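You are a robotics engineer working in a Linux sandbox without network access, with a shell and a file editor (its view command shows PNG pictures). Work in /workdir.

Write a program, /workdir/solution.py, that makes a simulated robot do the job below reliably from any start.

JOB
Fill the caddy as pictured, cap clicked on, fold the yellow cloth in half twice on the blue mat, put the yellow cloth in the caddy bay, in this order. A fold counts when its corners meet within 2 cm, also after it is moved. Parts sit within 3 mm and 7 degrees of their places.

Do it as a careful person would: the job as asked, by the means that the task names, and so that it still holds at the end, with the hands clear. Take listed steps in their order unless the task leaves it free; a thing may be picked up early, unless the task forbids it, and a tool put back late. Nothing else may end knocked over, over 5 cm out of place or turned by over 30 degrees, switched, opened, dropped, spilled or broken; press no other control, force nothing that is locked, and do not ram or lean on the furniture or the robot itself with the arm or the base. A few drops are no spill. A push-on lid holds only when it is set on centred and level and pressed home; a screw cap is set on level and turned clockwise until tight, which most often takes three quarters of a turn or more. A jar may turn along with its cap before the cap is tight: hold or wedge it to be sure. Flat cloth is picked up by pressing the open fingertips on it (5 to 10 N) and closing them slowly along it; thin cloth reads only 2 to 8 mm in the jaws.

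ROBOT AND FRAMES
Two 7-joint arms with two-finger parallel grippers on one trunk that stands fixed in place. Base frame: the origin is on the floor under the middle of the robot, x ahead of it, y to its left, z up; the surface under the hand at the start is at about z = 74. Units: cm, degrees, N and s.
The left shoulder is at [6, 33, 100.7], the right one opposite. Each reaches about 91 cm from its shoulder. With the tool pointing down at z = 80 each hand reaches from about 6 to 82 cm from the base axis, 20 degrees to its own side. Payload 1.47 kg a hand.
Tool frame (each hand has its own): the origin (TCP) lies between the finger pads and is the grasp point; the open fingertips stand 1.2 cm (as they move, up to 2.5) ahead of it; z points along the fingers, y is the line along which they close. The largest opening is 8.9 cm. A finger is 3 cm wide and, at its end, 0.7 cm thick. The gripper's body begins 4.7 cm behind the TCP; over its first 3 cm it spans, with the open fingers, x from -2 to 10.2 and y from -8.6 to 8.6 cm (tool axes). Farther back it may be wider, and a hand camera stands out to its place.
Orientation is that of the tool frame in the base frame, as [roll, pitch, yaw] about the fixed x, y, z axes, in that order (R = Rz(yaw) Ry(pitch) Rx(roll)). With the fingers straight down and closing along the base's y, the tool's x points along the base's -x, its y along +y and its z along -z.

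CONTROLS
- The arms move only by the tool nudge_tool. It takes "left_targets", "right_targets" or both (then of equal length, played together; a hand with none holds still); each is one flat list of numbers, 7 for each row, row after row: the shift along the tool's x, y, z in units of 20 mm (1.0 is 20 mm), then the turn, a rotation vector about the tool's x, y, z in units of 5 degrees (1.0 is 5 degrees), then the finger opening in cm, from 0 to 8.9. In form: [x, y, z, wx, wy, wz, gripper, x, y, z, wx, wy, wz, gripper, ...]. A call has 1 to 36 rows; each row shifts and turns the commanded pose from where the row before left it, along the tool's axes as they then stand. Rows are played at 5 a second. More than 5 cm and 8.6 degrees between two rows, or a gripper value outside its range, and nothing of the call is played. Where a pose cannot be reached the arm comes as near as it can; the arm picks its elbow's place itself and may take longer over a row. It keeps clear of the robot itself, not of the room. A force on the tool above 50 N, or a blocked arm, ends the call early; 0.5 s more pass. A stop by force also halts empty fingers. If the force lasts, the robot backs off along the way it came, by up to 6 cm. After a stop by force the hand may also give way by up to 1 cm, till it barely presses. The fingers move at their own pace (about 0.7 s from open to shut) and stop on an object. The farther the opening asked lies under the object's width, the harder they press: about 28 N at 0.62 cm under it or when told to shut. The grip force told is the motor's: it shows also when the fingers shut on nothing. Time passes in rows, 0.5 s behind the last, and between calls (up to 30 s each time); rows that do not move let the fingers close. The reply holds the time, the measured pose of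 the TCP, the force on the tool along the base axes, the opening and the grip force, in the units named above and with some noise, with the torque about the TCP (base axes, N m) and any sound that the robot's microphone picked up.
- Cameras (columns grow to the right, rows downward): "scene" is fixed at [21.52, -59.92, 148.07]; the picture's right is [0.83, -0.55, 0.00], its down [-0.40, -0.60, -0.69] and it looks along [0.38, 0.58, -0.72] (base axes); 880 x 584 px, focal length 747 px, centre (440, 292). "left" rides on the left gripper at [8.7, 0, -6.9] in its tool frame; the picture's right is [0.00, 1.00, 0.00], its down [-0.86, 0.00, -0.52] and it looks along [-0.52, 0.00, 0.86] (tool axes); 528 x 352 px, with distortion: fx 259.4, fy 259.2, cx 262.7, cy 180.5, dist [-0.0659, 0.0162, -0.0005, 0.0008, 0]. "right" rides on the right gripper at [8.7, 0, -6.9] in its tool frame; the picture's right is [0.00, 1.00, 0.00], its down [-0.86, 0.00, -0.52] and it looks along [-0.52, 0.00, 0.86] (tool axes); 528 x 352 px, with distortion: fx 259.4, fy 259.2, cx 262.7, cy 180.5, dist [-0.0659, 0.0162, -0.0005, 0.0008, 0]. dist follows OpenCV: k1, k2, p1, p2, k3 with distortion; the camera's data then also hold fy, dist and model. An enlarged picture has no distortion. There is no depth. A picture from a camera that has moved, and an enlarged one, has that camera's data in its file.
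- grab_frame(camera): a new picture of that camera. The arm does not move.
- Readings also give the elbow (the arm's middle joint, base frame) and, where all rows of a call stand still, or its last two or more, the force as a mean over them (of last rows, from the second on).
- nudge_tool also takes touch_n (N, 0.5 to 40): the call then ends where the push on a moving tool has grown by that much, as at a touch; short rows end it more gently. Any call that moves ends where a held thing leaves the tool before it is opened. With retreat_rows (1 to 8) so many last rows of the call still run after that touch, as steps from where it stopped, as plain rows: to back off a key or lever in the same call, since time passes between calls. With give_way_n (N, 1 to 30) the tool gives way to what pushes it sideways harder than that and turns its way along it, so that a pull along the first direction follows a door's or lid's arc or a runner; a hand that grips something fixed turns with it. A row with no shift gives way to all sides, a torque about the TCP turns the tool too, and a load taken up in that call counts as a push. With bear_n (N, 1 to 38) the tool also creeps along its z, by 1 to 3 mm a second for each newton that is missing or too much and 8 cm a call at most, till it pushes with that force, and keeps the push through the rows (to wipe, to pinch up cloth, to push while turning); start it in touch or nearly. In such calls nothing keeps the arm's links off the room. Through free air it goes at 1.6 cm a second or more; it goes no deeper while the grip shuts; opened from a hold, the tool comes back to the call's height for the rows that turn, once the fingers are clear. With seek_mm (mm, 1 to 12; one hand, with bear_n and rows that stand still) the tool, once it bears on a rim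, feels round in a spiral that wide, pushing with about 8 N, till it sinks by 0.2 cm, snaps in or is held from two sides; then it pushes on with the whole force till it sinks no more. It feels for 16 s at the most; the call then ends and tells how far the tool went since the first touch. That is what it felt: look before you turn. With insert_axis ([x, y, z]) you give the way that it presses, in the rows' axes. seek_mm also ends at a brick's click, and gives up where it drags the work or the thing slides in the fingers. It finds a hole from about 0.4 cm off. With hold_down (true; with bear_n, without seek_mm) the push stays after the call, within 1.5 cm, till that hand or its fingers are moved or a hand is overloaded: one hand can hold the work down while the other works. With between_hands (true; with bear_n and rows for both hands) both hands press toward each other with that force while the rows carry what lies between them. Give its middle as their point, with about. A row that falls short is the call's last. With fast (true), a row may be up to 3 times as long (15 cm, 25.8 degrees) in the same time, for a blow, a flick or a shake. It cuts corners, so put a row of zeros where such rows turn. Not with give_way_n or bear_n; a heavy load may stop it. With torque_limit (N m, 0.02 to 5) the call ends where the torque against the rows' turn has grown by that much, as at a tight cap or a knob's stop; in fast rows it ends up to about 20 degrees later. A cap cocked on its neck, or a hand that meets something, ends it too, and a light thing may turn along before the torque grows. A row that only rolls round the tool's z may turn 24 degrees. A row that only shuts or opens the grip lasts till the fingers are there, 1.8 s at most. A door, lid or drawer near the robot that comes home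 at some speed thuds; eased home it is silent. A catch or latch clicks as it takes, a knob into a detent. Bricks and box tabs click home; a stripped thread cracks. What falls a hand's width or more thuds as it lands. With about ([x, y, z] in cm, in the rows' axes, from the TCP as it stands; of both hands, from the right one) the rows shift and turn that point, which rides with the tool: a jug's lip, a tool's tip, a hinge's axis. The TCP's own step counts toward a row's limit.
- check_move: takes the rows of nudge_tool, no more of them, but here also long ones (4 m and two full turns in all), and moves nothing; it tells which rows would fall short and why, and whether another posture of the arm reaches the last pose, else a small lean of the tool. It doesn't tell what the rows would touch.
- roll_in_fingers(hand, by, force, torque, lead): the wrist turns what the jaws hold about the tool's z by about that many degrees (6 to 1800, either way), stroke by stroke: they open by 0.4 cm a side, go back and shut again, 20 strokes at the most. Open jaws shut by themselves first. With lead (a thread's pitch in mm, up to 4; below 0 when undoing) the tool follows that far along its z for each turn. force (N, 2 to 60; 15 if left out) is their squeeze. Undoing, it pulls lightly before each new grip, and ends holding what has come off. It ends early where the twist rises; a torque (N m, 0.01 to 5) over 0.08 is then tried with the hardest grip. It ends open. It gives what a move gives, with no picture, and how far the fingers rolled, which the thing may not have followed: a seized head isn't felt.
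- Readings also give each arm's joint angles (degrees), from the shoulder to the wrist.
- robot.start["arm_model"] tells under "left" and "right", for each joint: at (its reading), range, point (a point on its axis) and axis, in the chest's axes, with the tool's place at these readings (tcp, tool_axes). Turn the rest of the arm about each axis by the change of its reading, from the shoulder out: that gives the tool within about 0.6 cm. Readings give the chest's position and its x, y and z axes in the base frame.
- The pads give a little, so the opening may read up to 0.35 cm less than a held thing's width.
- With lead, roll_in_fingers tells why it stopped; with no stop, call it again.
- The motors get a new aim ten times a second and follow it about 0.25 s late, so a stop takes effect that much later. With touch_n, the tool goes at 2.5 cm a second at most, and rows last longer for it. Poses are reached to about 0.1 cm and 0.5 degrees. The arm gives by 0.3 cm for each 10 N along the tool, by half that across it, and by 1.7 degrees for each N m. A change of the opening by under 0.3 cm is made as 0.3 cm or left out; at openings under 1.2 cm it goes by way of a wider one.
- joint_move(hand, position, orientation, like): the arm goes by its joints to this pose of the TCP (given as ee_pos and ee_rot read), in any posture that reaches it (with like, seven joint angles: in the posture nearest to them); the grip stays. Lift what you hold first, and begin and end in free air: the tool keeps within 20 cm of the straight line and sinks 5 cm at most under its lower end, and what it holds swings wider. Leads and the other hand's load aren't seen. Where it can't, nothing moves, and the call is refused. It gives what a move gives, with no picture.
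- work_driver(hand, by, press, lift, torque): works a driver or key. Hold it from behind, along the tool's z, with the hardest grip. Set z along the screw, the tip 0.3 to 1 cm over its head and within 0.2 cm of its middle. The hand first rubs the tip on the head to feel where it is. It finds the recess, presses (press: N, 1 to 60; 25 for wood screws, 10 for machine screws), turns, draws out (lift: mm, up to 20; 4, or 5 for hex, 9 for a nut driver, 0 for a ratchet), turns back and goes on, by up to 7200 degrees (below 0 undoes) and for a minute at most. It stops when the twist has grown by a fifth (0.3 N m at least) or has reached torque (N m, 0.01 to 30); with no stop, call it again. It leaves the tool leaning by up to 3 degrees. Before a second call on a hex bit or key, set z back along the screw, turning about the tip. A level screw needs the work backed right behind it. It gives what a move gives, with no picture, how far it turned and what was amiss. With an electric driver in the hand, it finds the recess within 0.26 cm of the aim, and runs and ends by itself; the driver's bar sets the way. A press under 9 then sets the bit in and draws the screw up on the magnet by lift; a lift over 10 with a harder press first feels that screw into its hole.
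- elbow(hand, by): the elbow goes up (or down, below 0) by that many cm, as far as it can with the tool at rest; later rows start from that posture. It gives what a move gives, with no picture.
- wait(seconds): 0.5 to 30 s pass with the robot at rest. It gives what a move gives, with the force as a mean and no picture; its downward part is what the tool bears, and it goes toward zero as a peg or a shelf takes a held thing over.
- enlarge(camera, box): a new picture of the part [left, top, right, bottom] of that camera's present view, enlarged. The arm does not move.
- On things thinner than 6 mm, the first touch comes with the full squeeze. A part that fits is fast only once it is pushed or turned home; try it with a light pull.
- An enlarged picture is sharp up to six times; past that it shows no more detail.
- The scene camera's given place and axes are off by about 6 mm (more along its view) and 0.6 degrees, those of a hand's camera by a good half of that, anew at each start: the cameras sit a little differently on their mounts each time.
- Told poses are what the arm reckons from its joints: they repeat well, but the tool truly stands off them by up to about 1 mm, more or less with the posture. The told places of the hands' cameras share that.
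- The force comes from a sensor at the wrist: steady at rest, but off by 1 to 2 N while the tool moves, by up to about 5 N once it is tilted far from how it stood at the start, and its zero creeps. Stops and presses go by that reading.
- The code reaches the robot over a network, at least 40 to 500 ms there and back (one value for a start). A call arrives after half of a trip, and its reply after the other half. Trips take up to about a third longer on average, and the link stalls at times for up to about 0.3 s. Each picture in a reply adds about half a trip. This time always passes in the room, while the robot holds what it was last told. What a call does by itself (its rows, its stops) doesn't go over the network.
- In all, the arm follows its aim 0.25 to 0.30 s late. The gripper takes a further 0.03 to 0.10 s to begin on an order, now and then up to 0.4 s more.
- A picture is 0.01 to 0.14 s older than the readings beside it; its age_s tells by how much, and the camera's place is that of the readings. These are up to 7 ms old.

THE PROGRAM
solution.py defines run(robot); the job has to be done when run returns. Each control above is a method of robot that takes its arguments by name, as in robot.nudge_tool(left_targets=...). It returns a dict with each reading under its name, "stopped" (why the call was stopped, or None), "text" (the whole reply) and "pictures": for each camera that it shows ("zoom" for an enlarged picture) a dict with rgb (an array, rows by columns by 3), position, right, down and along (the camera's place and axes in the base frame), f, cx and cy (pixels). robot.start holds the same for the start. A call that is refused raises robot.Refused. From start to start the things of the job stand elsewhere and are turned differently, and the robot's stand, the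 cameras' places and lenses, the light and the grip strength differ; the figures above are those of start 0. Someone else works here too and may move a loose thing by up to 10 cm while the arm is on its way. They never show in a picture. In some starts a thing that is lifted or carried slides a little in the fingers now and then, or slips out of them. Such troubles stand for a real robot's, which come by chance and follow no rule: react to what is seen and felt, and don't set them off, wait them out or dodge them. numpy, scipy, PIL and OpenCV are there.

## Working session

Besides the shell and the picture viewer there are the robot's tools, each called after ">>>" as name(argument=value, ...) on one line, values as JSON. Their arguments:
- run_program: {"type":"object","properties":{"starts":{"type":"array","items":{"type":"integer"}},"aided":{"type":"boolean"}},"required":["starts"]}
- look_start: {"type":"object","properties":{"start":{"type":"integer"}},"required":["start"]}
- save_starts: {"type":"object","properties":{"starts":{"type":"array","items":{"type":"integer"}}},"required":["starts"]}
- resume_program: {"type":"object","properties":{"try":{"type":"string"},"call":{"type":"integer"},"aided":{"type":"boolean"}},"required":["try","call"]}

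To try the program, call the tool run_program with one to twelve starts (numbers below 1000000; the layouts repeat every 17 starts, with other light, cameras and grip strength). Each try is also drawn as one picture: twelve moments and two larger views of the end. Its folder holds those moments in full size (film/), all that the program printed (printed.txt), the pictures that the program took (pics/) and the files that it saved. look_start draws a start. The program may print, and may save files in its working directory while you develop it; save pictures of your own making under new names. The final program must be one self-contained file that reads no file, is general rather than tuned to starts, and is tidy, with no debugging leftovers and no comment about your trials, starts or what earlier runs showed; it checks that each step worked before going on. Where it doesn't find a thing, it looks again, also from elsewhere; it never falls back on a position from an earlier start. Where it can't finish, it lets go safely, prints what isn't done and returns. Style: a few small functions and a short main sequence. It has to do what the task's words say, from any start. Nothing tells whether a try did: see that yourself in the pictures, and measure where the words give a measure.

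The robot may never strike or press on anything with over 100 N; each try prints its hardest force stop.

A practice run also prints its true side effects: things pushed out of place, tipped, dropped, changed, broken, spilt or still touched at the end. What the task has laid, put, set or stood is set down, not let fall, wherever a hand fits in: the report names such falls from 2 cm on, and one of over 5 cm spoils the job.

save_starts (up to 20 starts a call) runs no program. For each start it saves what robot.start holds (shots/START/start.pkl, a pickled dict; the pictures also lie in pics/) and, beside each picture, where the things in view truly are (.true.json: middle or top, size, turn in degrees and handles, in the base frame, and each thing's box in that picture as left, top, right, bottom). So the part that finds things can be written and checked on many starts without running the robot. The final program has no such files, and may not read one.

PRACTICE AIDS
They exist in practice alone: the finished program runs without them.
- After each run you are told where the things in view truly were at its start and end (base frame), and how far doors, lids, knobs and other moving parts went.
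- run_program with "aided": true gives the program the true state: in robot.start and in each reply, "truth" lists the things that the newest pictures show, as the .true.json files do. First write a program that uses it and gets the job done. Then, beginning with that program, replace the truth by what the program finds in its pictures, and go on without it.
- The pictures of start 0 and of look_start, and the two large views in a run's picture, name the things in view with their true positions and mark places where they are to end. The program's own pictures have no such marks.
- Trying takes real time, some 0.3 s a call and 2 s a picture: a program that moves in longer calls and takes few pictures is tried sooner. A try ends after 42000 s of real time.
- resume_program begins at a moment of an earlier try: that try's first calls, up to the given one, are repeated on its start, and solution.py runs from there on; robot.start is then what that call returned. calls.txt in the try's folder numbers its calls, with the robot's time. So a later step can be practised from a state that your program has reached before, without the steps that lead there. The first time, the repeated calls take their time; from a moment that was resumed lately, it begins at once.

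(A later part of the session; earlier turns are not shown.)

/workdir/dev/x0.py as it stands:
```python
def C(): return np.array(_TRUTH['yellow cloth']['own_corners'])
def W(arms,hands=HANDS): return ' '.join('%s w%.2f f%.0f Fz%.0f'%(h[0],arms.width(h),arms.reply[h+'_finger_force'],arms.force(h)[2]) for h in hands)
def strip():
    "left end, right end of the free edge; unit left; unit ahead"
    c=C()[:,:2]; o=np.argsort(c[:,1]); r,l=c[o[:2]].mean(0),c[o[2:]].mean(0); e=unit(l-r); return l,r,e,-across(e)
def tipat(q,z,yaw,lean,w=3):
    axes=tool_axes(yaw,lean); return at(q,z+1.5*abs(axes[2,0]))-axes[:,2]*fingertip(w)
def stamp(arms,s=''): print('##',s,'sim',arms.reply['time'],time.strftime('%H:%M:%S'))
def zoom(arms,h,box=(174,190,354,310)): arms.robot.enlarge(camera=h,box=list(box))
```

```bash
cd /workdir; ls; ls src dev; wc -l src/*.py; cat dev/x.sh; cat src/a_core.py
```

```text
__pycache__
dev
montage.py
pics
runs
shots
solution.py
src
start0
tmp
dev:
b.sh
data.py
dbg.py
dry.py
e1.py
e10.py
e11.py
e12.py
e13.py
e14.py
e15.py
e16.py
e17.py
e18.py
e19.py
e2.py
e20.py
e3.py
e4.py
e5.py
e6.py
e7.py
e8.py
e9.py
f2.py
kin.py
last.sh
lastn.sh
lib0.py
lib1.py
lib2.py
lib3.py
lib4.py
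lib5.py
m1.py
m2.py
m3.py
mk.sh
mock.py
mon.py
old_c_fill.txt
old_d_cloth.txt
old_d_cloth2.txt
old_d_cloth3.txt
pairs.py
pairs2.py
seq.py
t_lie.py
t_plan.py
tab.py
v.py
vis.py
x.sh
x0.py
x1.py
x2.py

src:
a_core.py
b_find.py
c_fill.py
d_cloth.py
  280 src/a_core.py
  252 src/b_find.py
  341 src/c_fill.py
  325 src/d_cloth.py
 1198 total
#!/bin/bash
cd /workdir; cat src/[a-y]_*.py dev/dbg.py dev/x0.py "${@/#/dev/}" > solution.py; python3 -m py_compile solution.py
"""Fill the cleaning caddy, fold the yellow cloth twice on the blue mat and lay it in the caddy's bay.

Units are cm, degrees and N, in the base frame.  A hand's attitude is a yaw (where its camera side
points) and a lean (a level vector, in degrees, toward which the fingertips swing out).
"""
from collections import namedtuple

import cv2
import numpy as np
from scipy.ndimage import gaussian_filter1d, minimum_filter1d
from scipy.optimize import least_squares
from scipy.spatial.transform import Rotation

TABLE = 74.0
HANDS = ("left", "right")
SHOULDER = {"left": np.array([6, 33, 100.7]), "right": np.array([6, -33, 100.7])}
WRIST_BACK, WRIST_REACH = 24, 68.5
OPEN, GIVE = 8.9, 0.042
CARRY = TABLE + 19
PARK = {"left": np.array([35, 46, 104.0]), "right": np.array([42, -24, 104.0])}
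CAMERA, CLEAR_SIGHT = np.array([8.7, 0, -6.9]), np.array([-0.33, 0, 0.944])
UPRIGHT = np.zeros(2)
AHEAD, LEFT, UP = np.array([1.0, 0]), np.array([0, 1.0]), np.array([0, 0, 1.0])


class Stuck(Exception):
    """A step could not be finished."""


class Upset(Exception):
    """A move was cut short by a knock, a slip or the arm's reach."""


# ---------------------------------------------------------------- geometry

def at(xy, z):
    return np.array([xy[0], xy[1], z], float)


def at_level(vectors):
    return np.c_[vectors, np.zeros(len(vectors))]


def length(v):
    return np.linalg.norm(v, axis=-1)


def unit(v):
    return v / np.maximum(length(v), 1e-9)[..., None]


def angle(v):
    return np.degrees(np.arctan2(v[1], v[0]))


def heading(degrees):
    return np.stack([np.cos(np.radians(degrees)), np.sin(np.radians(degrees))], -1)


def wrap(degrees):
    return (degrees + 180) % 360 - 180


def across(v):
    """The level vector turned a quarter turn to the left."""
    return np.stack([-v[..., 1], v[..., 0]], -1)


def placed(points, pose):
    """Points given in a frame that stands at pose (x, y, yaw), in the base frame."""
    out = np.array(points, float)
    ahead = heading(pose[2])
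    out[..., :2] = pose[:2] + out[..., :1] * ahead + out[..., 1:2] * across(ahead)
    return out


def seen_from(pose, points):
    """The x and y of these points in a frame that stands at pose."""
    ahead = heading(pose[2])
    return (points[..., :2] - pose[:2]) @ np.stack([ahead, across(ahead)], -1)


def tool_axes(yaw, lean):
    swing = Rotation.from_rotvec([lean[1], -lean[0], 0], degrees=True)
    return (swing * Rotation.from_euler("xyz", [180, 0, yaw], degrees=True)).as_matrix()


def attitude(axes):
    """The yaw and lean of these tool axes."""
    lean = unit(axes[:2, 2]) * np.degrees(np.arccos(np.clip(-axes[2, 2], -1, 1)))
    return -angle((tool_axes(0, lean).T @ axes)[:, 0]), lean


def fingertip(opening):
    """How far the fingertips stand ahead of the TCP."""
    return 5.5 * np.sqrt(1 - ((opening / 2 - 0.9) / 5.5) ** 2) - 3


def reaches(hand, point, lean):
    wrist = point - WRIST_BACK * tool_axes(0, lean)[:, 2] - SHOULDER[hand]
    return length(wrist) <= WRIST_REACH


def lean_to_reach(hand, point, axis=None, lean=UPRIGHT):
    """This lean with the least added (along axis, else away from the shoulder) that brings the point within reach."""
    outward = unit(point[:2] - SHOULDER[hand][:2])
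    axis = outward if axis is None else axis * np.sign(axis @ outward)
    return lean + axis * next((tilt for tilt in range(40) if reaches(hand, point, lean + axis * tilt)), 40)


# ---------------------------------------------------------------- pictures

class Shot:
    """A picture with its camera; mount (3 shifts, 3 turns) corrects the camera's told place."""

    def __init__(self, picture, mount):
        self.picture = picture
        self.rgb = np.ascontiguousarray(picture["rgb"], np.float32)
        self.remount(mount)

    def remount(self, mount):
        axes = np.array([self.picture[name] for name in ("right", "down", "along")], float)
        self.eye = np.array(self.picture["position"], float) + mount[:3] @ axes
        self.axes = Rotation.from_rotvec(mount[3:], degrees=True).as_matrix() @ axes

    def pixel(self, points):
        seen = (points - self.eye) @ self.axes.T
        x, y = np.moveaxis(np.clip(seen[..., :2] / np.maximum(seen[..., 2:], 0.1), -1.6, 1.6), -1, 0)
        k1, k2, p1, p2, k3 = self.picture.get("dist", [0] * 5)
        r2 = x * x + y * y
        gain = 1 + r2 * (k1 + r2 * (k2 + r2 * k3))
        x, y = (x * gain + 2 * p1 * x * y + p2 * (r2 + 2 * x * x),
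                y * gain + 2 * p2 * x * y + p1 * (r2 + 2 * y * y))
        f = self.picture["f"]
        return np.stack([self.picture["cx"] + f * x, self.picture["cy"] + self.picture.get("fy", f) * y], -1)

    def colour(self, points):
        """The colours at these points; black outside the picture."""
        pixels = self.pixel(points).astype(np.float32).reshape(-1, 2)
        padded = np.resize(pixels, (len(pixels) // 1000 + 1, 1000, 2))
        colours = cv2.remap(self.rgb, padded, None, cv2.INTER_LINEAR).reshape(-1, 3)
        return colours[:len(pixels)].reshape(points.shape)


def grid(centre, half, step, z):
    """Points on a level square, indexed by x, then y."""
    offsets = np.arange(-half, half + step / 2, step)
    x, y = np.meshgrid(centre[0] + offsets, centre[1] + offsets, indexing="ij")
    return np.stack([x, y, np.full_like(x, z)], -1)


def has_colour(rgb, hue, spread, saturation):
    hsv = cv2.cvtColor(np.ascontiguousarray(rgb, np.float32).reshape(-1, 1, 3), cv2.COLOR_RGB2HSV).reshape(rgb.shape)
    return (abs(wrap(hsv[..., 0] - hue)) < spread) & (hsv[..., 1] > saturation) & (hsv[..., 2] > 30)


# ---------------------------------------------------------------- arms

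class Arms:
    """Moves the hands through waypoints: dicts with any of p, xy, z, yaw, lean and grip."""

    FIELDS = {"p": slice(0, 3), "xy": slice(0, 2), "z": 2, "yaw": 3, "lean": slice(4, 6), "grip": 6}

    def __init__(self, robot):
        self.robot, self.reply = robot, robot.start
        self.grip = {hand: min(self.width(hand), OPEN) for hand in HANDS}
        self.mount = {hand: np.zeros(6) for hand in HANDS}
        self.aimed = {}

    def position(self, hand):
        return np.array(self.reply[hand + "_ee_pos"], float)

    def width(self, hand):
        return self.reply[hand + "_gripper_width"]

    def force(self, hand):
        return np.array(self.reply[hand + "_wrist_force"], float)

    def state(self, hand):
        """x, y, z, yaw, lean (2) and grip that the next row starts from."""
        if hand in self.aimed:
            return self.aimed[hand].copy()
        yaw, lean = attitude(Rotation.from_euler("xyz", self.reply[hand + "_ee_rot"], degrees=True).as_matrix())
        wound = self.reply[hand + "_joint angles"][6] * (1 if hand == "left" else -1)
        wound += angle(self.position(hand) - SHOULDER[hand])
        return np.r_[self.position(hand), wound + wrap(yaw - wound), lean, self.grip[hand]]

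    def _path(self, ways, step):
        now = {hand: self.state(hand) for hand in ways}
        path = {hand: [] for hand in ways}
        for waypoints in zip(*ways.values()):
            goal = {hand: now[hand].copy() for hand in ways}
            for hand, waypoint in zip(ways, waypoints):
                for name, value in waypoint.items():
                    goal[hand][self.FIELDS[name]] = value
            gaps = [goal[hand] - now[hand] for hand in ways]
            count = int(max(max(length(gap[:3]) / step, length(gap[3:6]) / 7.8) for gap in gaps)) + 1
            for hand in ways:
                states = np.linspace(now[hand], goal[hand], count + 1)[1:]
                states[:, 6] = goal[hand][6]
                path[hand] += list(states)
            now = goal
        return path

    def _rows(self, hand, states):
        rows, before = [], self.state(hand)
        for state in states:
            axes = tool_axes(before[3], before[4:6])
            turn = Rotation.from_matrix(axes.T @ tool_axes(state[3], state[4:6])).as_rotvec(degrees=True)
            rows += [*(state[:3] - before[:3]) @ axes / 2, *turn / 5, state[6]]
            before = state
        return [float(number) for number in rows]

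    def move(self, ways, step=4.5, **options):
        """Plays the hands' waypoints together; False if a touch that was asked for ended the move."""
        path = self._path(ways, step)
        for first in range(0, len(next(iter(path.values()))), 36):
            piece = {hand: states[first:first + 36] for hand, states in path.items()}
            rows = {hand + "_targets": self._rows(hand, states) for hand, states in piece.items()}
            self.reply = self.robot.nudge_tool(**rows, **options)
            for hand, states in piece.items():
                self.grip[hand], self.aimed[hand] = states[-1][6], states[-1]
                pressing = length(self.force(hand)) > 4 and length(self.position(hand) - states[-1][:3]) < 3
                if self.reply["stopped"] or "bear_n" in options or not pressing:
                    del self.aimed[hand]
                if "bear_n" in options and not self.reply["stopped"]:
                    self.aimed[hand] = self.state(hand) - np.eye(7)[2] * GIVE * options["bear_n"]
            if self.reply["stopped"]:
                if "seek_mm" in options or "touch_n" in options and "as much as was asked" in self.reply["stopped"]:
                    return False
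                raise Upset(self.reply["stopped"])
            if "out of reach" in self.reply["text"] and any(length(self.position(hand) - piece[hand][-1][:3]) > 3 for hand in piece):
                raise Upset("a hand fell short")
        return True

    def go(self, hand, *waypoints, **options):
        return self.move({hand: waypoints}, **options)

    def can(self, ways):
        """Whether the hands would get through these waypoints."""
        rows = {hand + "_targets": self._rows(hand, states) for hand, states in self._path(ways, 4.5).items()}
        return "fall short" not in self.robot.check_move(**rows)["text"]

    def unwind(self, hand, point, yaw):
        """Goes to the point with the elbow up and the wrist in the middle of its range."""
        side = 1 if hand == "left" else -1
        swing = -side * float(angle(point - SHOULDER[hand]))
        self.aimed.pop(hand, None)
        self.reply = self.robot.joint_move(hand=hand, position=[float(v) for v in point], orientation=[180, 0, yaw],
                                           like=[swing, 0, 0, 115, 0, 65, swing + side * yaw])

    def look(self, hand):
        return Shot(self.robot.grab_frame(camera=hand)["pictures"][hand], self.mount[hand])

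    def look_at(self, hand, xy, distance=44, yaw=0):
        """A picture from that far off, with xy in the middle of what the fingers leave free."""
        for tilt in range(45):
            lean = heading(yaw) * 15 + unit(xy - SHOULDER[hand][:2]) * tilt
            point = at(xy, TABLE) - tool_axes(yaw, lean) @ (CAMERA + distance * CLEAR_SIGHT)
            if reaches(hand, point, lean):
                break
        self.rise(hand)
        self.go(hand, dict(p=point, yaw=yaw, lean=lean, grip=OPEN))
        return self.look(hand)

    def above(self, hand, z):
        """The waypoint over the hand's place, at least this high."""
        point = at(self.position(hand), max(self.position(hand)[2], z))
        return dict(p=point, lean=lean_to_reach(hand, point, lean=self.state(hand)[4:6]))

    def rise(self, hand):
        if self.position(hand)[2] < CARRY - 1:
            self.go(hand, self.above(hand, CARRY))

    def park(self, hand):
        self.rise(hand)
        if length(self.position(hand) - PARK[hand]) > 1:
            self.go(hand, dict(p=PARK[hand], yaw=0, lean=UPRIGHT, grip=OPEN))
            if abs(self.reply[hand + "_joint angles"][2]) > 15:
                self.unwind(hand, PARK[hand], 0)
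```

```bash
cd /workdir; cat src/b_find.py
```

```text
# ---------------------------------------------------------------- finding the caddy, the mat and the parts

# bands: (bottom, top, radius, top face in sight, has the part's colour); socket: place in the row of rings
Part = namedtuple("Part", "name radius height holds colour bands socket ring")
POT = Part("putty pot", 2.35, 4.2, [4.9], (130, 35, 0.2), [(3.2, 4.2, 2.35, True, True)], 6.59, 2.54)
SWAB = Part("swab tube", 1.3, 8.0, [6.3, 8], (26, 9, 0.45),
            [(7.0, 8.0, 1.3, True, True), (3.0, 5.9, 1.2, False, True)], 1.28, 1.48)
BRUSH = Part("dust brush", 1.05, 8.8, [5.6, 7.4, 9], (5, 14, 0.38),
             [(0.15, 5.2, 0.85, False, True), (6.2, 8.2, 1.05, True, False)], -2.615, 1.13)
SPRAY = Part("screen spray", 1.7, 10.6, [6.8, 8.4], (198, 12, 0.25),
             [(0.15, 2.7, 1.67, False, True), (7.3, 7.8, 1.67, True, True)], -7.12, 1.94)
CAP = Part("spray cap", 1.3, 2.8, [3.3], (223, 12, 0.2), [(0.1, 2.7, 1.3, True, True)], -7.12, None)
Sighting = namedtuple("Sighting", "score foot axis")
SURE, LIKELY = 1.08, 0.9
WIDE, SNUG = 1.8, 0.7
SOCKETED = (POT, SWAB, BRUSH, SPRAY)
SOCKET_ROW, DIVIDER, BAY = 9.59, 6.13, -3.5
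RIM = np.array([9.65, 13.14])
FLOOR, RING_TOP, RIM_TOP = TABLE + 0.4, TABLE + 2.36, TABLE + 2.6
MAT_HALF, MAT_TOP = np.array([19.0, 20.5]), TABLE + 0.1
RACK = np.array([9, -48.5])
MAT_BLUE = (215, 14, 0.35)


def caddy_lines():
    """Points on the bright top edges of the caddy (rings, rim, divider) and the level normals there."""
    points, normals = [], []
    for part in SOCKETED:
        for normal in heading(np.arange(0, 360, 20 / part.ring)):
            points.append(at((part.socket, SOCKET_ROW) + normal * part.ring, RING_TOP))
            normals.append(normal)
    for y in (RIM[1], DIVIDER, -RIM[1]):
        for x in np.arange(-8.5, 8.6, 0.5):
            points.append((x, y, RIM_TOP))
            normals.append(LEFT)
    for x in (RIM[0], -RIM[0]):
        for y in np.arange(-12, 12.1, 0.5):
            points.append((x, y, RIM_TOP))
            normals.append(AHEAD)
    return np.array(points), at_level(normals)


CADDY_POINTS, CADDY_NORMALS = caddy_lines()


def on_caddy(points, pose):
    """Caddy points in the base frame; pose is x, y, yaw and two slopes, for it may rest on the mat's edge."""
    points = np.array(points, float)
    points[..., 2] += (points[..., :2] @ pose[3:] + abs(pose[3:]) @ RIM) / 100
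    return placed(points, pose)


def match_caddy(shots, near, half, yaws):
    """The caddy's rough pose: where its edges best cover the pictures' thin bright lines."""
    step, size = 0.2, 85
    plan = grid(near, half + size * step, step, RIM_TOP)
    greys = [np.log(shot.colour(plan).min(-1) + 20) for shot in shots]
    lines = sum(np.minimum(cv2.morphologyEx(grey, cv2.MORPH_TOPHAT, np.ones((5, 5), np.uint8)), 0.2) for grey in greys)
    lines = cv2.GaussianBlur(lines, (0, 0), 1) - cv2.GaussianBlur(lines, (0, 0), 4)
    best = (-np.inf, None)
    for yaw in yaws:
        cells = np.rint(placed(CADDY_POINTS, np.array([0, 0, yaw]))[:, :2] / step).astype(int) + size
        stencil = np.zeros((2 * size + 1,) * 2, np.float32)
        stencil[tuple(cells.T)] = 1
        _, score, _, (j, i) = cv2.minMaxLoc(cv2.matchTemplate(lines, stencil, cv2.TM_CCORR))
        best = max(best, (score, (*plan[i + size, j + size, :2], yaw, 0, 0)))
    return np.array(best[1])


def trace_caddy(shot, pose, span):
    """Which of the caddy's edge points have a bright line within span of them, and its pixels."""
    offsets = np.arange(-span - 0.16, span + 0.17, 0.02)
    normals = placed(CADDY_NORMALS, np.array([0, 0, pose[2]]))
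    probes = on_caddy(CADDY_POINTS, pose)[:, None] + normals[:, None] * offsets[:, None]
    grey = shot.colour(probes).min(-1)
    slope = np.gradient(np.log(grey + 20), axis=1) / 0.02
    rise, fall = slope[:, :-16], -slope[:, 16:]
    best = (np.minimum(rise, fall) + 0.3 * (rise + fall)).argmax(1)
    rows = np.arange(len(best))
    seen = (np.minimum(rise, fall)[rows, best] > 0.25) & (grey.min(1) > 0) & (grey[rows, best + 8] > 70)
    return seen, shot.pixel(probes[rows, best + 8])[seen]


def edge_errors(shot, pose, seen, pixels):
    """How far (cm) the traced pixels lie beside the caddy's edges."""
    points = on_caddy(CADDY_POINTS[seen], pose)
    normals = placed(CADDY_NORMALS[seen], np.array([0, 0, pose[2]]))
    here = shot.pixel(points)
    square = across(shot.pixel(points + 0.1 * np.cross(normals, [0, 0, 1])) - here)
    scale = ((shot.pixel(points + 0.1 * normals) - here) * square).sum(1)
    return 0.1 * ((pixels - here) * square).sum(1) / np.where(scale == 0, 1, scale)


def fit_caddy(shots, pose, mount=None):
    """Refines the pose and, if given, the camera's mount; also tells the share of edge points that agree."""
    def errors(values):
        if mount is not None:
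            for shot in shots:
                shot.remount(values[5:])
        return np.concatenate([(values[3:5] - pose[3:]) * stiffness, values[5:] * 0.2]
                              + [edge_errors(shot, values[:5], *trace) for shot, trace in zip(shots, traces)])

    stiffness = 1 if mount is None else 0.1
    values, traces = np.r_[pose, [] if mount is None else mount], []
    for span in (0.9, 0.6, 0.3, 0.2):
        traces = [trace_caddy(shot, values[:5], span) for shot in shots]
        if sum(seen.sum() for seen, _ in traces) < 30:
            return values, 0
        values = least_squares(errors, values, loss="cauchy", f_scale=span / 5).x
    return values, (abs(errors(values)) < 0.08).sum() / len(CADDY_POINTS) / len(shots)


def follow_caddy(shot, last):
    """The caddy's pose in this picture, given where it stood last, or None."""
    rough = match_caddy([shot], last, 13, last[2] + np.arange(-42, 43, 3.0))
    pose, share = fit_caddy([shot], np.r_[rough[:3], last[3:]])
    return pose if share > 0.25 else None


def socket_of(part, caddy):
    return on_caddy([part.socket, SOCKET_ROW, FLOOR], caddy)


def find_mat(shots):
    """The middle of the mat, which lies square to the robot, or None."""
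    step = 0.25
    plan = grid((60, 10), 50, step, TABLE + 0.1)
    blue = np.zeros(plan.shape[:2], bool)
    for shot in shots:
        blue |= has_colour(shot.colour(plan), *MAT_BLUE)
    size = np.rint(2 * MAT_HALF / step).astype(int)
    stencil = np.pad(np.ones(size, np.float32), 6, constant_values=-1)
    _, score, _, (j, i) = cv2.minMaxLoc(cv2.matchTemplate(blue.astype(np.float32), stencil, cv2.TM_CCORR))
    return plan[i + 6, j + 6, :2] + MAT_HALF - step / 2 if score > 0.5 * size.prod() else None


def find_edge(shot, mat):
    """The x of the table's front edge: where its bright top ends in front of the mat."""
    plan = grid(mat - (22, 12), 6, 0.05, TABLE)[40:-65]
    grey = np.log(shot.colour(plan).mean(-1) + 20)
    return plan[3 + np.median(grey[6:] - grey[:-6], axis=1).argmax(), 0, 0]


def outline_of(part, margin, hidden, lying):
    """Points just inside and outside the part's edges and points in its colour; x is toward the camera."""
    edges, coloured, near = [], [], at_level(heading(np.linspace(-70, 70, 9)))
    for bottom, top, radius, lid, tinted in part.bands:
        bottom = max(bottom, hidden)
        far = -near if lid and not lying else near
        edges += [(n * radius + UP * bottom, -UP if lying else n) for n in near]
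        edges += [(n * radius + UP * top, UP if lying else n) for n in far]
        edges += [(n * radius + UP * z, n) for n in at_level([LEFT, -LEFT])
                  for z in np.arange(0.3 if lying and len(part.bands) == 1 else bottom + 0.25, top, 0.5)]
        if tinted:
            coloured += [n * radius * 0.9 + UP * z for n in near[1::2] for z in np.linspace(bottom, top, 5)[1:-1]]
            coloured += [at(n * radius * 0.8, top) for n in heading(np.arange(-120, 121, 30)) if lid and not lying]
    points, normals = np.array(edges).swapaxes(0, 1)
    return points - margin * normals, points + margin * normals, np.array(coloured)


def colours_on(shot, feet, axes, points):
    """The colours at the model's points for a part at each of these feet and axes, turned toward the camera."""
    sides = unit(np.cross(axes, shot.eye - feet))
    return shot.colour(feet[:, None] + points @ np.stack([np.cross(sides, axes), sides, axes], 1))


def match_part(shot, part, feet, axes, hidden=0):
    """The best of these poses for the part, refined; its lowest cm may be hidden."""
    def edge_steps(feet, axes, margin):
        inside, outside = (colours_on(shot, feet, axes, points) for points in outline_of(part, margin, hidden, lying)[:2])
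        return length(np.log(inside + 20) - np.log(outside + 20))

    feet, axes = (values.reshape(-1, 3) for values in np.broadcast_arrays(feet, axes))
    lying = not axes[:, 2].any()
    share = has_colour(colours_on(shot, feet, axes, outline_of(part, 0, hidden, lying)[2]), *part.colour).mean(1)
    if share.max() <= 0.4:
        return Sighting(0, feet[0], axes[0])
    feet, axes, share = (values[share > 0.4] for values in (feet, axes, share))
    score = np.minimum(edge_steps(feet, axes, 0.25) / 0.4, 1).mean(1) + 0.3 * share
    foot, axis = feet[score.argmax()], axes[score.argmax()]
    for half, step, margin in ((0.4, 0.08, 0.12), (0.12, 0.02, 0.06)):
        turns = angle(axis) + np.linspace(-20, 20, 7) * half
        feet, axes = np.broadcast_arrays(grid(foot, half, step, foot[2])[..., None, :], at_level(heading(turns)) if lying else UP)
        best = np.sqrt(edge_steps(feet.reshape(-1, 3), axes.reshape(-1, 3), margin)).mean(1).argmax()
        foot, axis = feet.reshape(-1, 3)[best], axes.reshape(-1, 3)[best]
    return Sighting(score.max(), foot, axis)


def find_lying(shot, part, places):
    """How the part most likely lies on its side, with its first coloured band over one of these places."""
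    places = places + UP * part.radius
    tinted = has_colour(shot.colour(places + unit(shot.eye - places) * part.radius), *part.colour)
    places = np.r_[places[:1], places[tinted][::1 + tinted.sum() // 3000]]
    axes = at_level(heading(np.arange(0, 360, 12)))
    return match_part(shot, part, places[:, None] - axes * sum(part.bands[0][:2]) / 2, axes)


# ---------------------------------------------------------------- finding the cloth

class Cloth:
    """The cloth's outline, anticlockwise seen from above, as a picture shows it at height z."""

    STEP = 0.1

    def __init__(self, shot, near, z):
        plan = grid(near, 36, self.STEP, z)
        red, green, blue = np.moveaxis(shot.colour(plan), -1, 0)
        yellow = ((np.minimum(red, green) - blue) / (red + 15) > 0.4).astype(np.uint8)
        rings, _ = cv2.findContours(yellow, cv2.RETR_EXTERNAL, cv2.CHAIN_APPROX_NONE)
        ring = max(rings, key=cv2.contourArea, default=np.zeros((1, 1, 2), np.int32))
        self.area = cv2.contourArea(ring) * self.STEP ** 2
        ring = gaussian_filter1d(plan[ring[:, 0, 1], ring[:, 0, 0], :2], 1.5, axis=0, mode="wrap")
        way = np.cumsum(length(ring - np.roll(ring, 1, 0))) + 1e-6
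        even = np.arange(0, way[-1], self.STEP)
        self.ring = np.stack([np.interp(even, way, values, period=way[-1]) for values in ring.T], -1)
        self.middle, sides, turn = cv2.minAreaRect(self.ring.astype(np.float32))
        self.middle = np.array(self.middle)
        self.ahead = heading((turn + 45) % 90 - 45)
        self.depth, self.width = np.ptp(self.ring @ self.ahead), np.ptp(self.ring @ across(self.ahead))
        self.fullness = self.area / max(np.prod(sides), 1)

    def walk(self, index, distance):
        """The point that far along the outline."""
        return self.ring[(index + round(distance / self.STEP)) % len(self.ring)]

    def corner(self, degrees):
        """The index of the sharp corner that lies farthest in this direction."""
        index = np.arange(len(self.ring))
        bluntness = angle((self.walk(index, -2.5) - self.ring).T) - angle((self.walk(index, 2.5) - self.ring).T)
        bluntness %= 360
        sharp = (bluntness == minimum_filter1d(bluntness, 25, mode="wrap")) & (bluntness < 128)
        return (self.ring @ heading(degrees) + 100 * sharp).argmax()

    def grip_at(self, index, way):
        """Where to pinch the edge that leaves this corner (way 1: anticlockwise), and the edge's direction."""
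        tip = self.ring[index]
        along, side = (unit(self.walk(index, sign * 3.5) - self.walk(index, sign * 0.4)) for sign in (way, -way))
        inward = way * across(along)
        skew = np.clip(side @ along / max(side @ inward, 0.1), -0.2, 0.5)
        return tip + inward * 2.35 + along * (PARAM.get("along", 1.0) + 2.35 * skew), along

    def side(self, outward):
        """The middle of the straight side that faces this way, and the direction from there into the cloth."""
        band = self.ring[self.ring @ outward > (self.ring @ outward).max() - 2.5]
        first, last = (band[(band @ (outward + way * across(outward))).argmax()] for way in (-1, 1))
        return (first + last) / 2, across(unit(last - first))

    def is_rectangle(self, width, depth, fullness):
        """Whether width and depth lie in these ranges and the outline fills so much of its box."""
        return width[0] < self.width < width[1] and depth[0] < self.depth < depth[1] and self.fullness > fullness
```

```bash
cd /workdir; cat src/c_fill.py
```

```text
# ---------------------------------------------------------------- filling the caddy

Grasp = namedtuple("Grasp", "yaw lean")


class Bench:
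    """What is known of the things on the table."""

    VIEWS = ((-3, -24, 0), (6, -30, 25), (-7, -28, -50), (-5, -12, 60), (8, -12, 0), (-6, -42, 20), (-4, 5, 0))

    def __init__(self, arms):
        self.arms, self.loose, self.seated = arms, {}, []
        shots = [Shot(arms.robot.start["pictures"][hand], np.zeros(6)) for hand in HANDS]
        for hand in HANDS:
            arms.unwind(hand, PARK[hand], 0)
        self.mat = self._find_mat(shots)
        self._find_caddy()
        self.edge = find_edge(arms.look_at("right", self.mat - (13, 12), 32), self.mat)

    def _find_mat(self, shots):
        for xy in ((58, 15), (45, 15), (68, 10)):
            if find_mat(shots) is None:
                shots.append(self.arms.look_at("left", np.array(xy)))
        self.arms.park("left")
        if find_mat(shots) is None:
            raise Stuck("the mat was not found")
        return find_mat(shots)

    def _view(self, x, y, yaw):
        return self.arms.look_at("right", np.array([self.mat[0] + x, y]), yaw=yaw)

    def _find_caddy(self):
        """Finds the caddy, the parts around it and, from three sides of it, how the right camera truly sits."""
        for views in (self.VIEWS[:3], self.VIEWS[3:], self.VIEWS):
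            wide = [self._view(*view) for view in views]
            rough = match_caddy(wide, (self.mat[0], -20), 28, np.arange(-180, 180, 3.0))
            middle = on_caddy([0, 4, RIM_TOP], rough)[:2]
            near = [self.arms.look_at("right", middle, 32, yaw) for yaw in (-70, 15, 100)]
            rough = match_caddy(near, rough, 12, rough[2] + np.arange(-30, 31, 2.0))
            values, share = fit_caddy(wide + near, rough, np.zeros(6))
            print("CAL", values, share)
            if share > 0.55:
                self.arms.mount["right"], self.caddy = values[5:], values[:5]
                for part in (*SOCKETED, CAP):
                    self.note(part, [match_part(shot, part, self.places(self.caddy, 42), UP) for shot in wide + near])
                return
        raise Stuck("the caddy was not found")

    def note(self, part, sightings):
        """Keeps the best of these sightings of the part; False if none is good enough."""
        best = max(sightings, key=lambda sighting: sighting.score)
        print("  note", part.name, np.array([s.score for s in sightings]), best.foot, best.axis, truth(self.arms, part.name))
        if best.score > LIKELY:
            self.loose[part.name] = best
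        return best.score > LIKELY

    def follow(self, shot):
        """Keeps up with the caddy, which someone may have moved; False if the picture doesn't show it."""
        caddy = follow_caddy(shot, self.caddy)
        self.caddy = self.caddy if caddy is None else caddy
        return caddy is not None

    def places(self, near, half):
        """Places around this one where a loose part may be: not at the leaflet, the phones or a filled socket."""
        feet = grid(near, half, 0.3, TABLE).reshape(-1, 3)
        x, y = (feet[:, :2] - self.mat).T
        feet[(abs(x) < MAT_HALF[0]) & (abs(y) < MAT_HALF[1]), 2] += 0.1
        feet[(abs(seen_from(self.caddy, feet)) < RIM).all(1), 2] = FLOOR
        free = (x > -21.5) & ((x < 19) | (y < -23)) & ((x < RACK[0]) | (y > RACK[1]))
        for part in self.seated:
            free &= length(feet - socket_of(part, self.caddy)) > part.radius + 1
        return feet[free]

    def survey(self, wanted, first):
        """Looks over the table from one place after another till the wanted part is surely seen."""
        sightings = []
        for view in np.roll(self.VIEWS, -first, 0):
            shot = self._view(*view)
            self.follow(shot)
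            places = self.places(self.caddy, 42)
            found = {part.name: match_part(shot, part, places, UP) for part in (*SOCKETED, CAP) if part not in self.seated}
            self.loose.update({name: sighting for name, sighting in found.items() if sighting.score > SURE})
            sightings += [found[wanted.name], find_lying(shot, wanted, places)]
            if max(sighting.score for sighting in sightings) > SURE:
                break
        if not self.note(wanted, sightings):
            raise Stuck(f"the {wanted.name} was not found")

    def obstacles(self, *but):
        """Points on what stands about, carried on downward, since the hand comes from above."""
        tops = list(on_caddy(CADDY_POINTS[CADDY_POINTS[:, 2] == RIM_TOP], self.caddy))
        for part in (*SOCKETED, CAP):
            if part not in but and (part in self.seated or part.name in self.loose):
                _, foot, axis = (0, seat_of(part, self.caddy), UP) if part in self.seated else self.loose[part.name]
                tops += [foot + axis * height + at(n * part.radius, (1 - axis[2]) * part.radius)
                         for n in heading(np.arange(0, 360, 30)) for height in (1, part.height / 2, part.height)]
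        tops += [at(self.mat + (20 + 0.35 * z, y), TABLE + z) for y in range(-24, 25, 2) for z in range(2, 27, 2)]
        tops += [at(self.mat + RACK + step * way, TABLE + 6) for step in range(20) for way in (AHEAD, -LEFT)]
        tops = np.concatenate([np.array(tops) - UP * drop for drop in (0, 1.5, 3, 4.5, 6)])
        return tops[tops[:, 2] > TABLE]

    def free_spot(self, part):
        """A place on the mat with room to set the part down."""
        spots, points = grid(self.mat - (6, 8), 6, 3, MAT_TOP).reshape(-1, 3), self.obstacles(part)
        return max(spots, key=lambda spot: min(length(points - spot).min(), 11) - 0.1 * length(spot - SHOULDER["right"]))


def seat_of(part, caddy):
    """Where the part's foot belongs."""
    return socket_of(part, caddy) + UP * (8.3 if part is CAP else 0)


def clearance(points, position, grasp, opening):
    """The least distance from the hand to the points; below 0, how deep one of them lies in it."""
    local = (points - position) @ tool_axes(*grasp)
    local[:, 1] = abs(local[:, 1])
    pad, tip = opening / 2, fingertip(opening)
    boxes = np.array([[(-1.5, pad - 0.3, tip - 1.5), (1.5, pad + 0.8, tip)],
                      [(-1.5, pad - 0.3, tip - 3.8), (1.5, pad + 1.5, tip - 1.5)],
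                      [(-1.9, -9, -4.7), (1.9, pad + 3.6, tip - 3.8)],
                      [(-2.2, -9, -9), (10.5, max(pad + 4.2, 6.5), -4.7)],
                      [(-7, -9, -30), (11, 7, -9)]])
    gaps = np.maximum(boxes[:, :1] - local, local - boxes[:, 1:])
    return (length(np.maximum(gaps, 0)) + np.minimum(gaps.max(-1), 0)).min()


def roomiest_grasp(points, position, tilt, opening, yaws=None):
    """Of the grasps with this tilt that are in reach, the one with the most room, with a score for it."""
    outward = angle(position - SHOULDER["right"])
    best = (-np.inf, None)
    for turn in range(-150, 161, 10) if yaws is None else wrap(np.array(yaws) - outward):
        grasp = Grasp(outward + turn, heading(outward + turn) * tilt)
        wrist = position - WRIST_BACK * tool_axes(*grasp)[:, 2] - SHOULDER["right"]
        if reaches("right", at(position, CARRY), grasp.lean) and length(wrist[:2]) > 20:
            room = min(clearance(points, position, grasp, opening), 1.2)
            best = max(best, (room - abs(turn - 30) / 500 - abs(tilt) / 100, grasp), key=lambda pair: pair[0])
    return best


def plan_grasps(bench, part, goal):
    """How to hold the standing part where it is and where it goes, and how high; the tilt is the same for both."""
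    around, beside = bench.obstacles(part), bench.obstacles(part, SPRAY if part is CAP else part)
    plans = [(roomiest_grasp(around, bench.loose[part.name].foot + UP * hold, tilt, 2 * part.radius + WIDE),
              roomiest_grasp(beside, goal + UP * hold, tilt, 2 * part.radius + SNUG), hold)
             for hold in part.holds for tilt in range(0, 46, 5)]
    pick, place, hold = max(plans, key=lambda plan: min(plan[0][0], plan[1][0]) - plan[2] / 20)
    print("PLAN", part.name, pick, place, hold)
    if pick[1] is None or place[1] is None:
        raise Stuck(f"the {part.name} is out of reach")
    return pick[1], place[1], hold


def look_down(arms, xy, yaw, z=TABLE + 15):
    """A slanting picture of what is under the right hand's fingers."""
    lean = lean_to_reach("right", at(xy, z))
    arms.go("right", dict(p=at(xy - lean * 0.12, z), yaw=yaw, lean=lean, grip=OPEN))
    return arms.look("right")


def locate(bench, part, yaw):
    """Looks at the loose part closely from two sides; False if it isn't as it was thought to be."""
    _, foot, axis = bench.loose[part.name]
    middle, sightings = foot + axis * part.height / 2, []
    outward = angle(middle - SHOULDER["right"])
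    for turn in (-90 * np.sign(yaw - outward + 0.1), 0):
        shot = look_down(bench.arms, middle[:2], yaw + turn)
        sightings.append((match_part(shot, part, bench.places(middle, 2.4), UP), find_lying(shot, part, bench.places(middle, 7))))
    print("LOCATE", part.name, [(round(s.score, 2), s.foot, round(angle(s.axis))) for pair in sightings for s in pair], truth(bench.arms, part.name))
    side, last = max(zip(*sightings), key=lambda pair: pair[0].score + pair[1].score)
    if last.score < LIKELY - 0.1:
        return False
    if side.score > LIKELY and length(side.foot - last.foot) < 0.8:
        last = last._replace(foot=last.foot + at(heading(yaw), 0) * ((side.foot - last.foot)[:2] @ heading(yaw)))
    bench.loose[part.name] = last
    return last.axis @ axis > 0.9


def holds(arms, part):
    return abs(arms.width("right") - 2 * part.radius + 0.25) < 0.5


def let_go(arms, part, room):
    arms.go("right", dict(z=arms.position("right")[2] + 0.05), dict(grip=2 * part.radius + room), {}, dict(z=CARRY), step=3)


def take(arms, part, point, grasp):
    """Comes down on the part from above, grips it and lifts it."""
    arms.go("right", dict(p=at(point, TABLE + 16), **grasp._asdict(), grip=2 * part.radius + WIDE),
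            dict(z=max(point[2] + 3, TABLE + part.height + 3.5)))
    if not arms.go("right", dict(p=point), step=1.5, touch_n=4):
        raise Upset("the hand met something")
    arms.go("right", dict(p=point), dict(grip=2 * part.radius - 1))
    print("  held", arms.width("right"), arms.position("right") - point, arms.force("right"))
    if not holds(arms, part):
        raise Upset("the part is not in the fingers")
    arms.go("right", dict(z=CARRY), step=3)


def set_down(arms, part, point, grasp):
    """Brings the hand over the point, lowers the part till it bears and lets it go."""
    arms.go("right", dict(z=CARRY), dict(p=at(point, CARRY), **grasp._asdict()), dict(z=point[2] + 2.5), step=3)
    arms.go("right", dict(z=point[2] - 0.6), step=0.6, touch_n=3)
    print("  set down", arms.position("right") - point, arms.width("right"), truth(arms, part.name))
    let_go(arms, part, WIDE)


def low_point(floor, xy, grasp, opening):
    """The TCP's place that brings the fingertips close over the floor at xy."""
    axes = tool_axes(*grasp)
    return at(xy, floor + 0.25 + 1.5 * abs(axes[2, 0])) - axes[:, 2] * fingertip(opening)


def stand_up(bench, part):
    """Gives a toppled part a quarter turn onto its foot, on the mat; if that can't be reached, first lays it there."""
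    arms, spot, opening = bench.arms, bench.free_spot(part), 2 * part.radius
    _, foot, axis = bench.loose[part.name]
    points, middle = bench.obstacles(part), foot + axis * max(part.height * 0.55, 1.8)

    def option(tilt, yaw):
        point = low_point(foot[2] - part.radius, middle, Grasp(yaw, heading(yaw) * tilt), opening)
        return (*roomiest_grasp(points, point, tilt, opening + WIDE, [yaw]), point)

    room, pick, point = option(-30, angle(axis))
    if room > 0:
        place = roomiest_grasp(points, spot + UP * part.height / 2, 60, opening + WIDE)[1]
    else:
        room, pick, point = max((option(tilt, angle(axis * way)) for tilt in range(0, 41, 10) for way in (1, -1)), key=lambda o: o[0])
        sideways = angle(spot - SHOULDER["right"]) + np.array([-90, 90])
        place = pick and roomiest_grasp(points, spot + UP * 3, length(pick.lean), opening + WIDE, sideways)[1]
        spot = spot + UP * part.radius
    print("STAND", part.name, room, pick, place, point, spot)
    if place is None:
        raise Stuck(f"the {part.name} lies out of reach")
    take(arms, part, point, pick)
    turn = tool_axes(*place) @ tool_axes(*pick).T
    shift = turn @ (point - foot)
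    set_down(arms, part, spot + shift - at(turn @ (middle - foot), 0), place)


def lower_into_seat(bench, part, grasp, hold):
    """Brings the held part over its seat and down; True if it went in."""
    arms = bench.arms
    for _ in range(3):
        seat = seat_of(part, bench.caddy)
        arms.go("right", dict(z=CARRY), dict(p=at(seat, CARRY), **grasp._asdict()), step=3)
        seen = bench.follow(arms.look("right"))
        print("OVER", seen, bench.caddy, truth(arms, "white caddy"), truth(arms, part.name), arms.position("right"))
        if not holds(arms, part):
            raise Upset("the part is not in the fingers")
        if not seen or length(seat_of(part, bench.caddy) - seat) > 1:
            continue
        goal = seat_of(part, bench.caddy) + UP * hold
        arms.go("right", dict(xy=goal[:2]), dict(p=goal + UP * 3.6), step=3)
        arms.go("right", dict(p=goal - UP * 0.6), step=0.6, touch_n=6)
        print("  down", arms.position("right") - goal, arms.force("right"), arms.reply["stopped"] is not None)
        if arms.position("right")[2] > goal[2] + 0.6:
            arms.go("right", {}, {}, bear_n=8, seek_mm=4, insert_axis=[float(v) for v in -tool_axes(*grasp)[2]])
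            print("  seek", arms.position("right") - goal, arms.reply["stopped"], arms.reply["time"])
        if arms.position("right")[2] < goal[2] + (0.6 if part is CAP else 1.2):
            return True
    return False


def push_till_click(arms, force):
    for _ in range(2):
        if "snap" in arms.reply["text"] or "click" in arms.reply["text"] or arms.force("right")[2] > 0.8 * force:
            break
        arms.go("right", dict(z=arms.position("right")[2] - 0.4 - 0.03 * force), step=0.25, touch_n=force)
        print("  press", arms.position("right"), arms.force("right"), "snap" in arms.reply["text"], truth(arms, "cap"))
    return "snap" in arms.reply["text"] or "click" in arms.reply["text"]


def click_cap(bench, grasp):
    """Pushes the cap home, in the grip or else with the shut fingertips on its top."""
    arms = bench.arms
    clicked = push_till_click(arms, 30)
    let_go(arms, CAP, SNUG)
    if not clicked:
        axes = tool_axes(*grasp)
        lowest = axes[:, 2] * fingertip(0) - axes[:, 0] * 1.3 * (length(grasp.lean) > 0)
        top = seat_of(CAP, bench.caddy) + UP * CAP.height - lowest
        arms.go("right", dict(xy=top[:2], grip=0.6), dict(z=top[2] + 2))
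        arms.go("right", dict(z=top[2] - 0.5), step=0.6, touch_n=4)
        clicked = push_till_click(arms, 45)
        arms.rise("right")
    if not clicked:
        raise Stuck("the cap did not click on")


def is_seated(bench, part):
    """Whether a slanting look from one side or another shows the part upright in its seat."""
    outward = angle(seat_of(part, bench.caddy) - SHOULDER["right"])
    for turn in (70, -70, 0, 140):
        shot = look_down(bench.arms, seat_of(part, bench.caddy)[:2] + heading(outward + turn) * 3, outward + turn, CARRY + 1)
        bench.follow(shot)
        seat = seat_of(part, bench.caddy)
        score, foot, _ = match_part(shot, part, grid(seat, 0.9, 0.3, seat[2]), UP, hidden=0 if part is CAP else 2.2)
        print("SEATED", part.name, round(score, 2), foot - seat, seat, truth(bench.arms, part.name), bench.arms.reply["time"])
        if score > LIKELY - 0.1 and length(foot - seat) < 0.6:
            return True
    return False


def carry_to_seat(bench, part):
    """One try at taking the standing part to its seat; False if it is known not to be there."""
    arms = bench.arms
    pick, place, hold = plan_grasps(bench, part, seat_of(part, bench.caddy))
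    if not locate(bench, part, pick.yaw):
        return False
    point = bench.loose[part.name].foot + UP * hold
    try:
        take(arms, part, point, pick)
        if lower_into_seat(bench, part, place, hold):
            click_cap(bench, place) if part is CAP else let_go(arms, part, SNUG)
            return True
    except Upset as upset:
        print("UPSET", upset, arms.position("right"), truth(arms, part.name))
        if not holds(arms, part):
            let_go(arms, part, WIDE)
            return False
    set_down(arms, part, point, pick)
    return False


def put_in_caddy(bench, part):
    for attempt in range(9):
        bench.survey(part, attempt)
        _, foot, axis = bench.loose[part.name]
        try:
            if axis[2] == 0:
                if locate(bench, part, angle(foot - SHOULDER["right"])):
                    stand_up(bench, part)
            elif (length(foot - seat_of(part, bench.caddy)) < 1 or carry_to_seat(bench, part)) and is_seated(bench, part):
                bench.seated.append(part)
                return
        except Upset as upset:
            print("UPSET", upset, bench.arms.position("right"), truth(bench.arms, part.name))
            let_go(bench.arms, part, WIDE)
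    raise Stuck(f"the {part.name} is not in its place")
```

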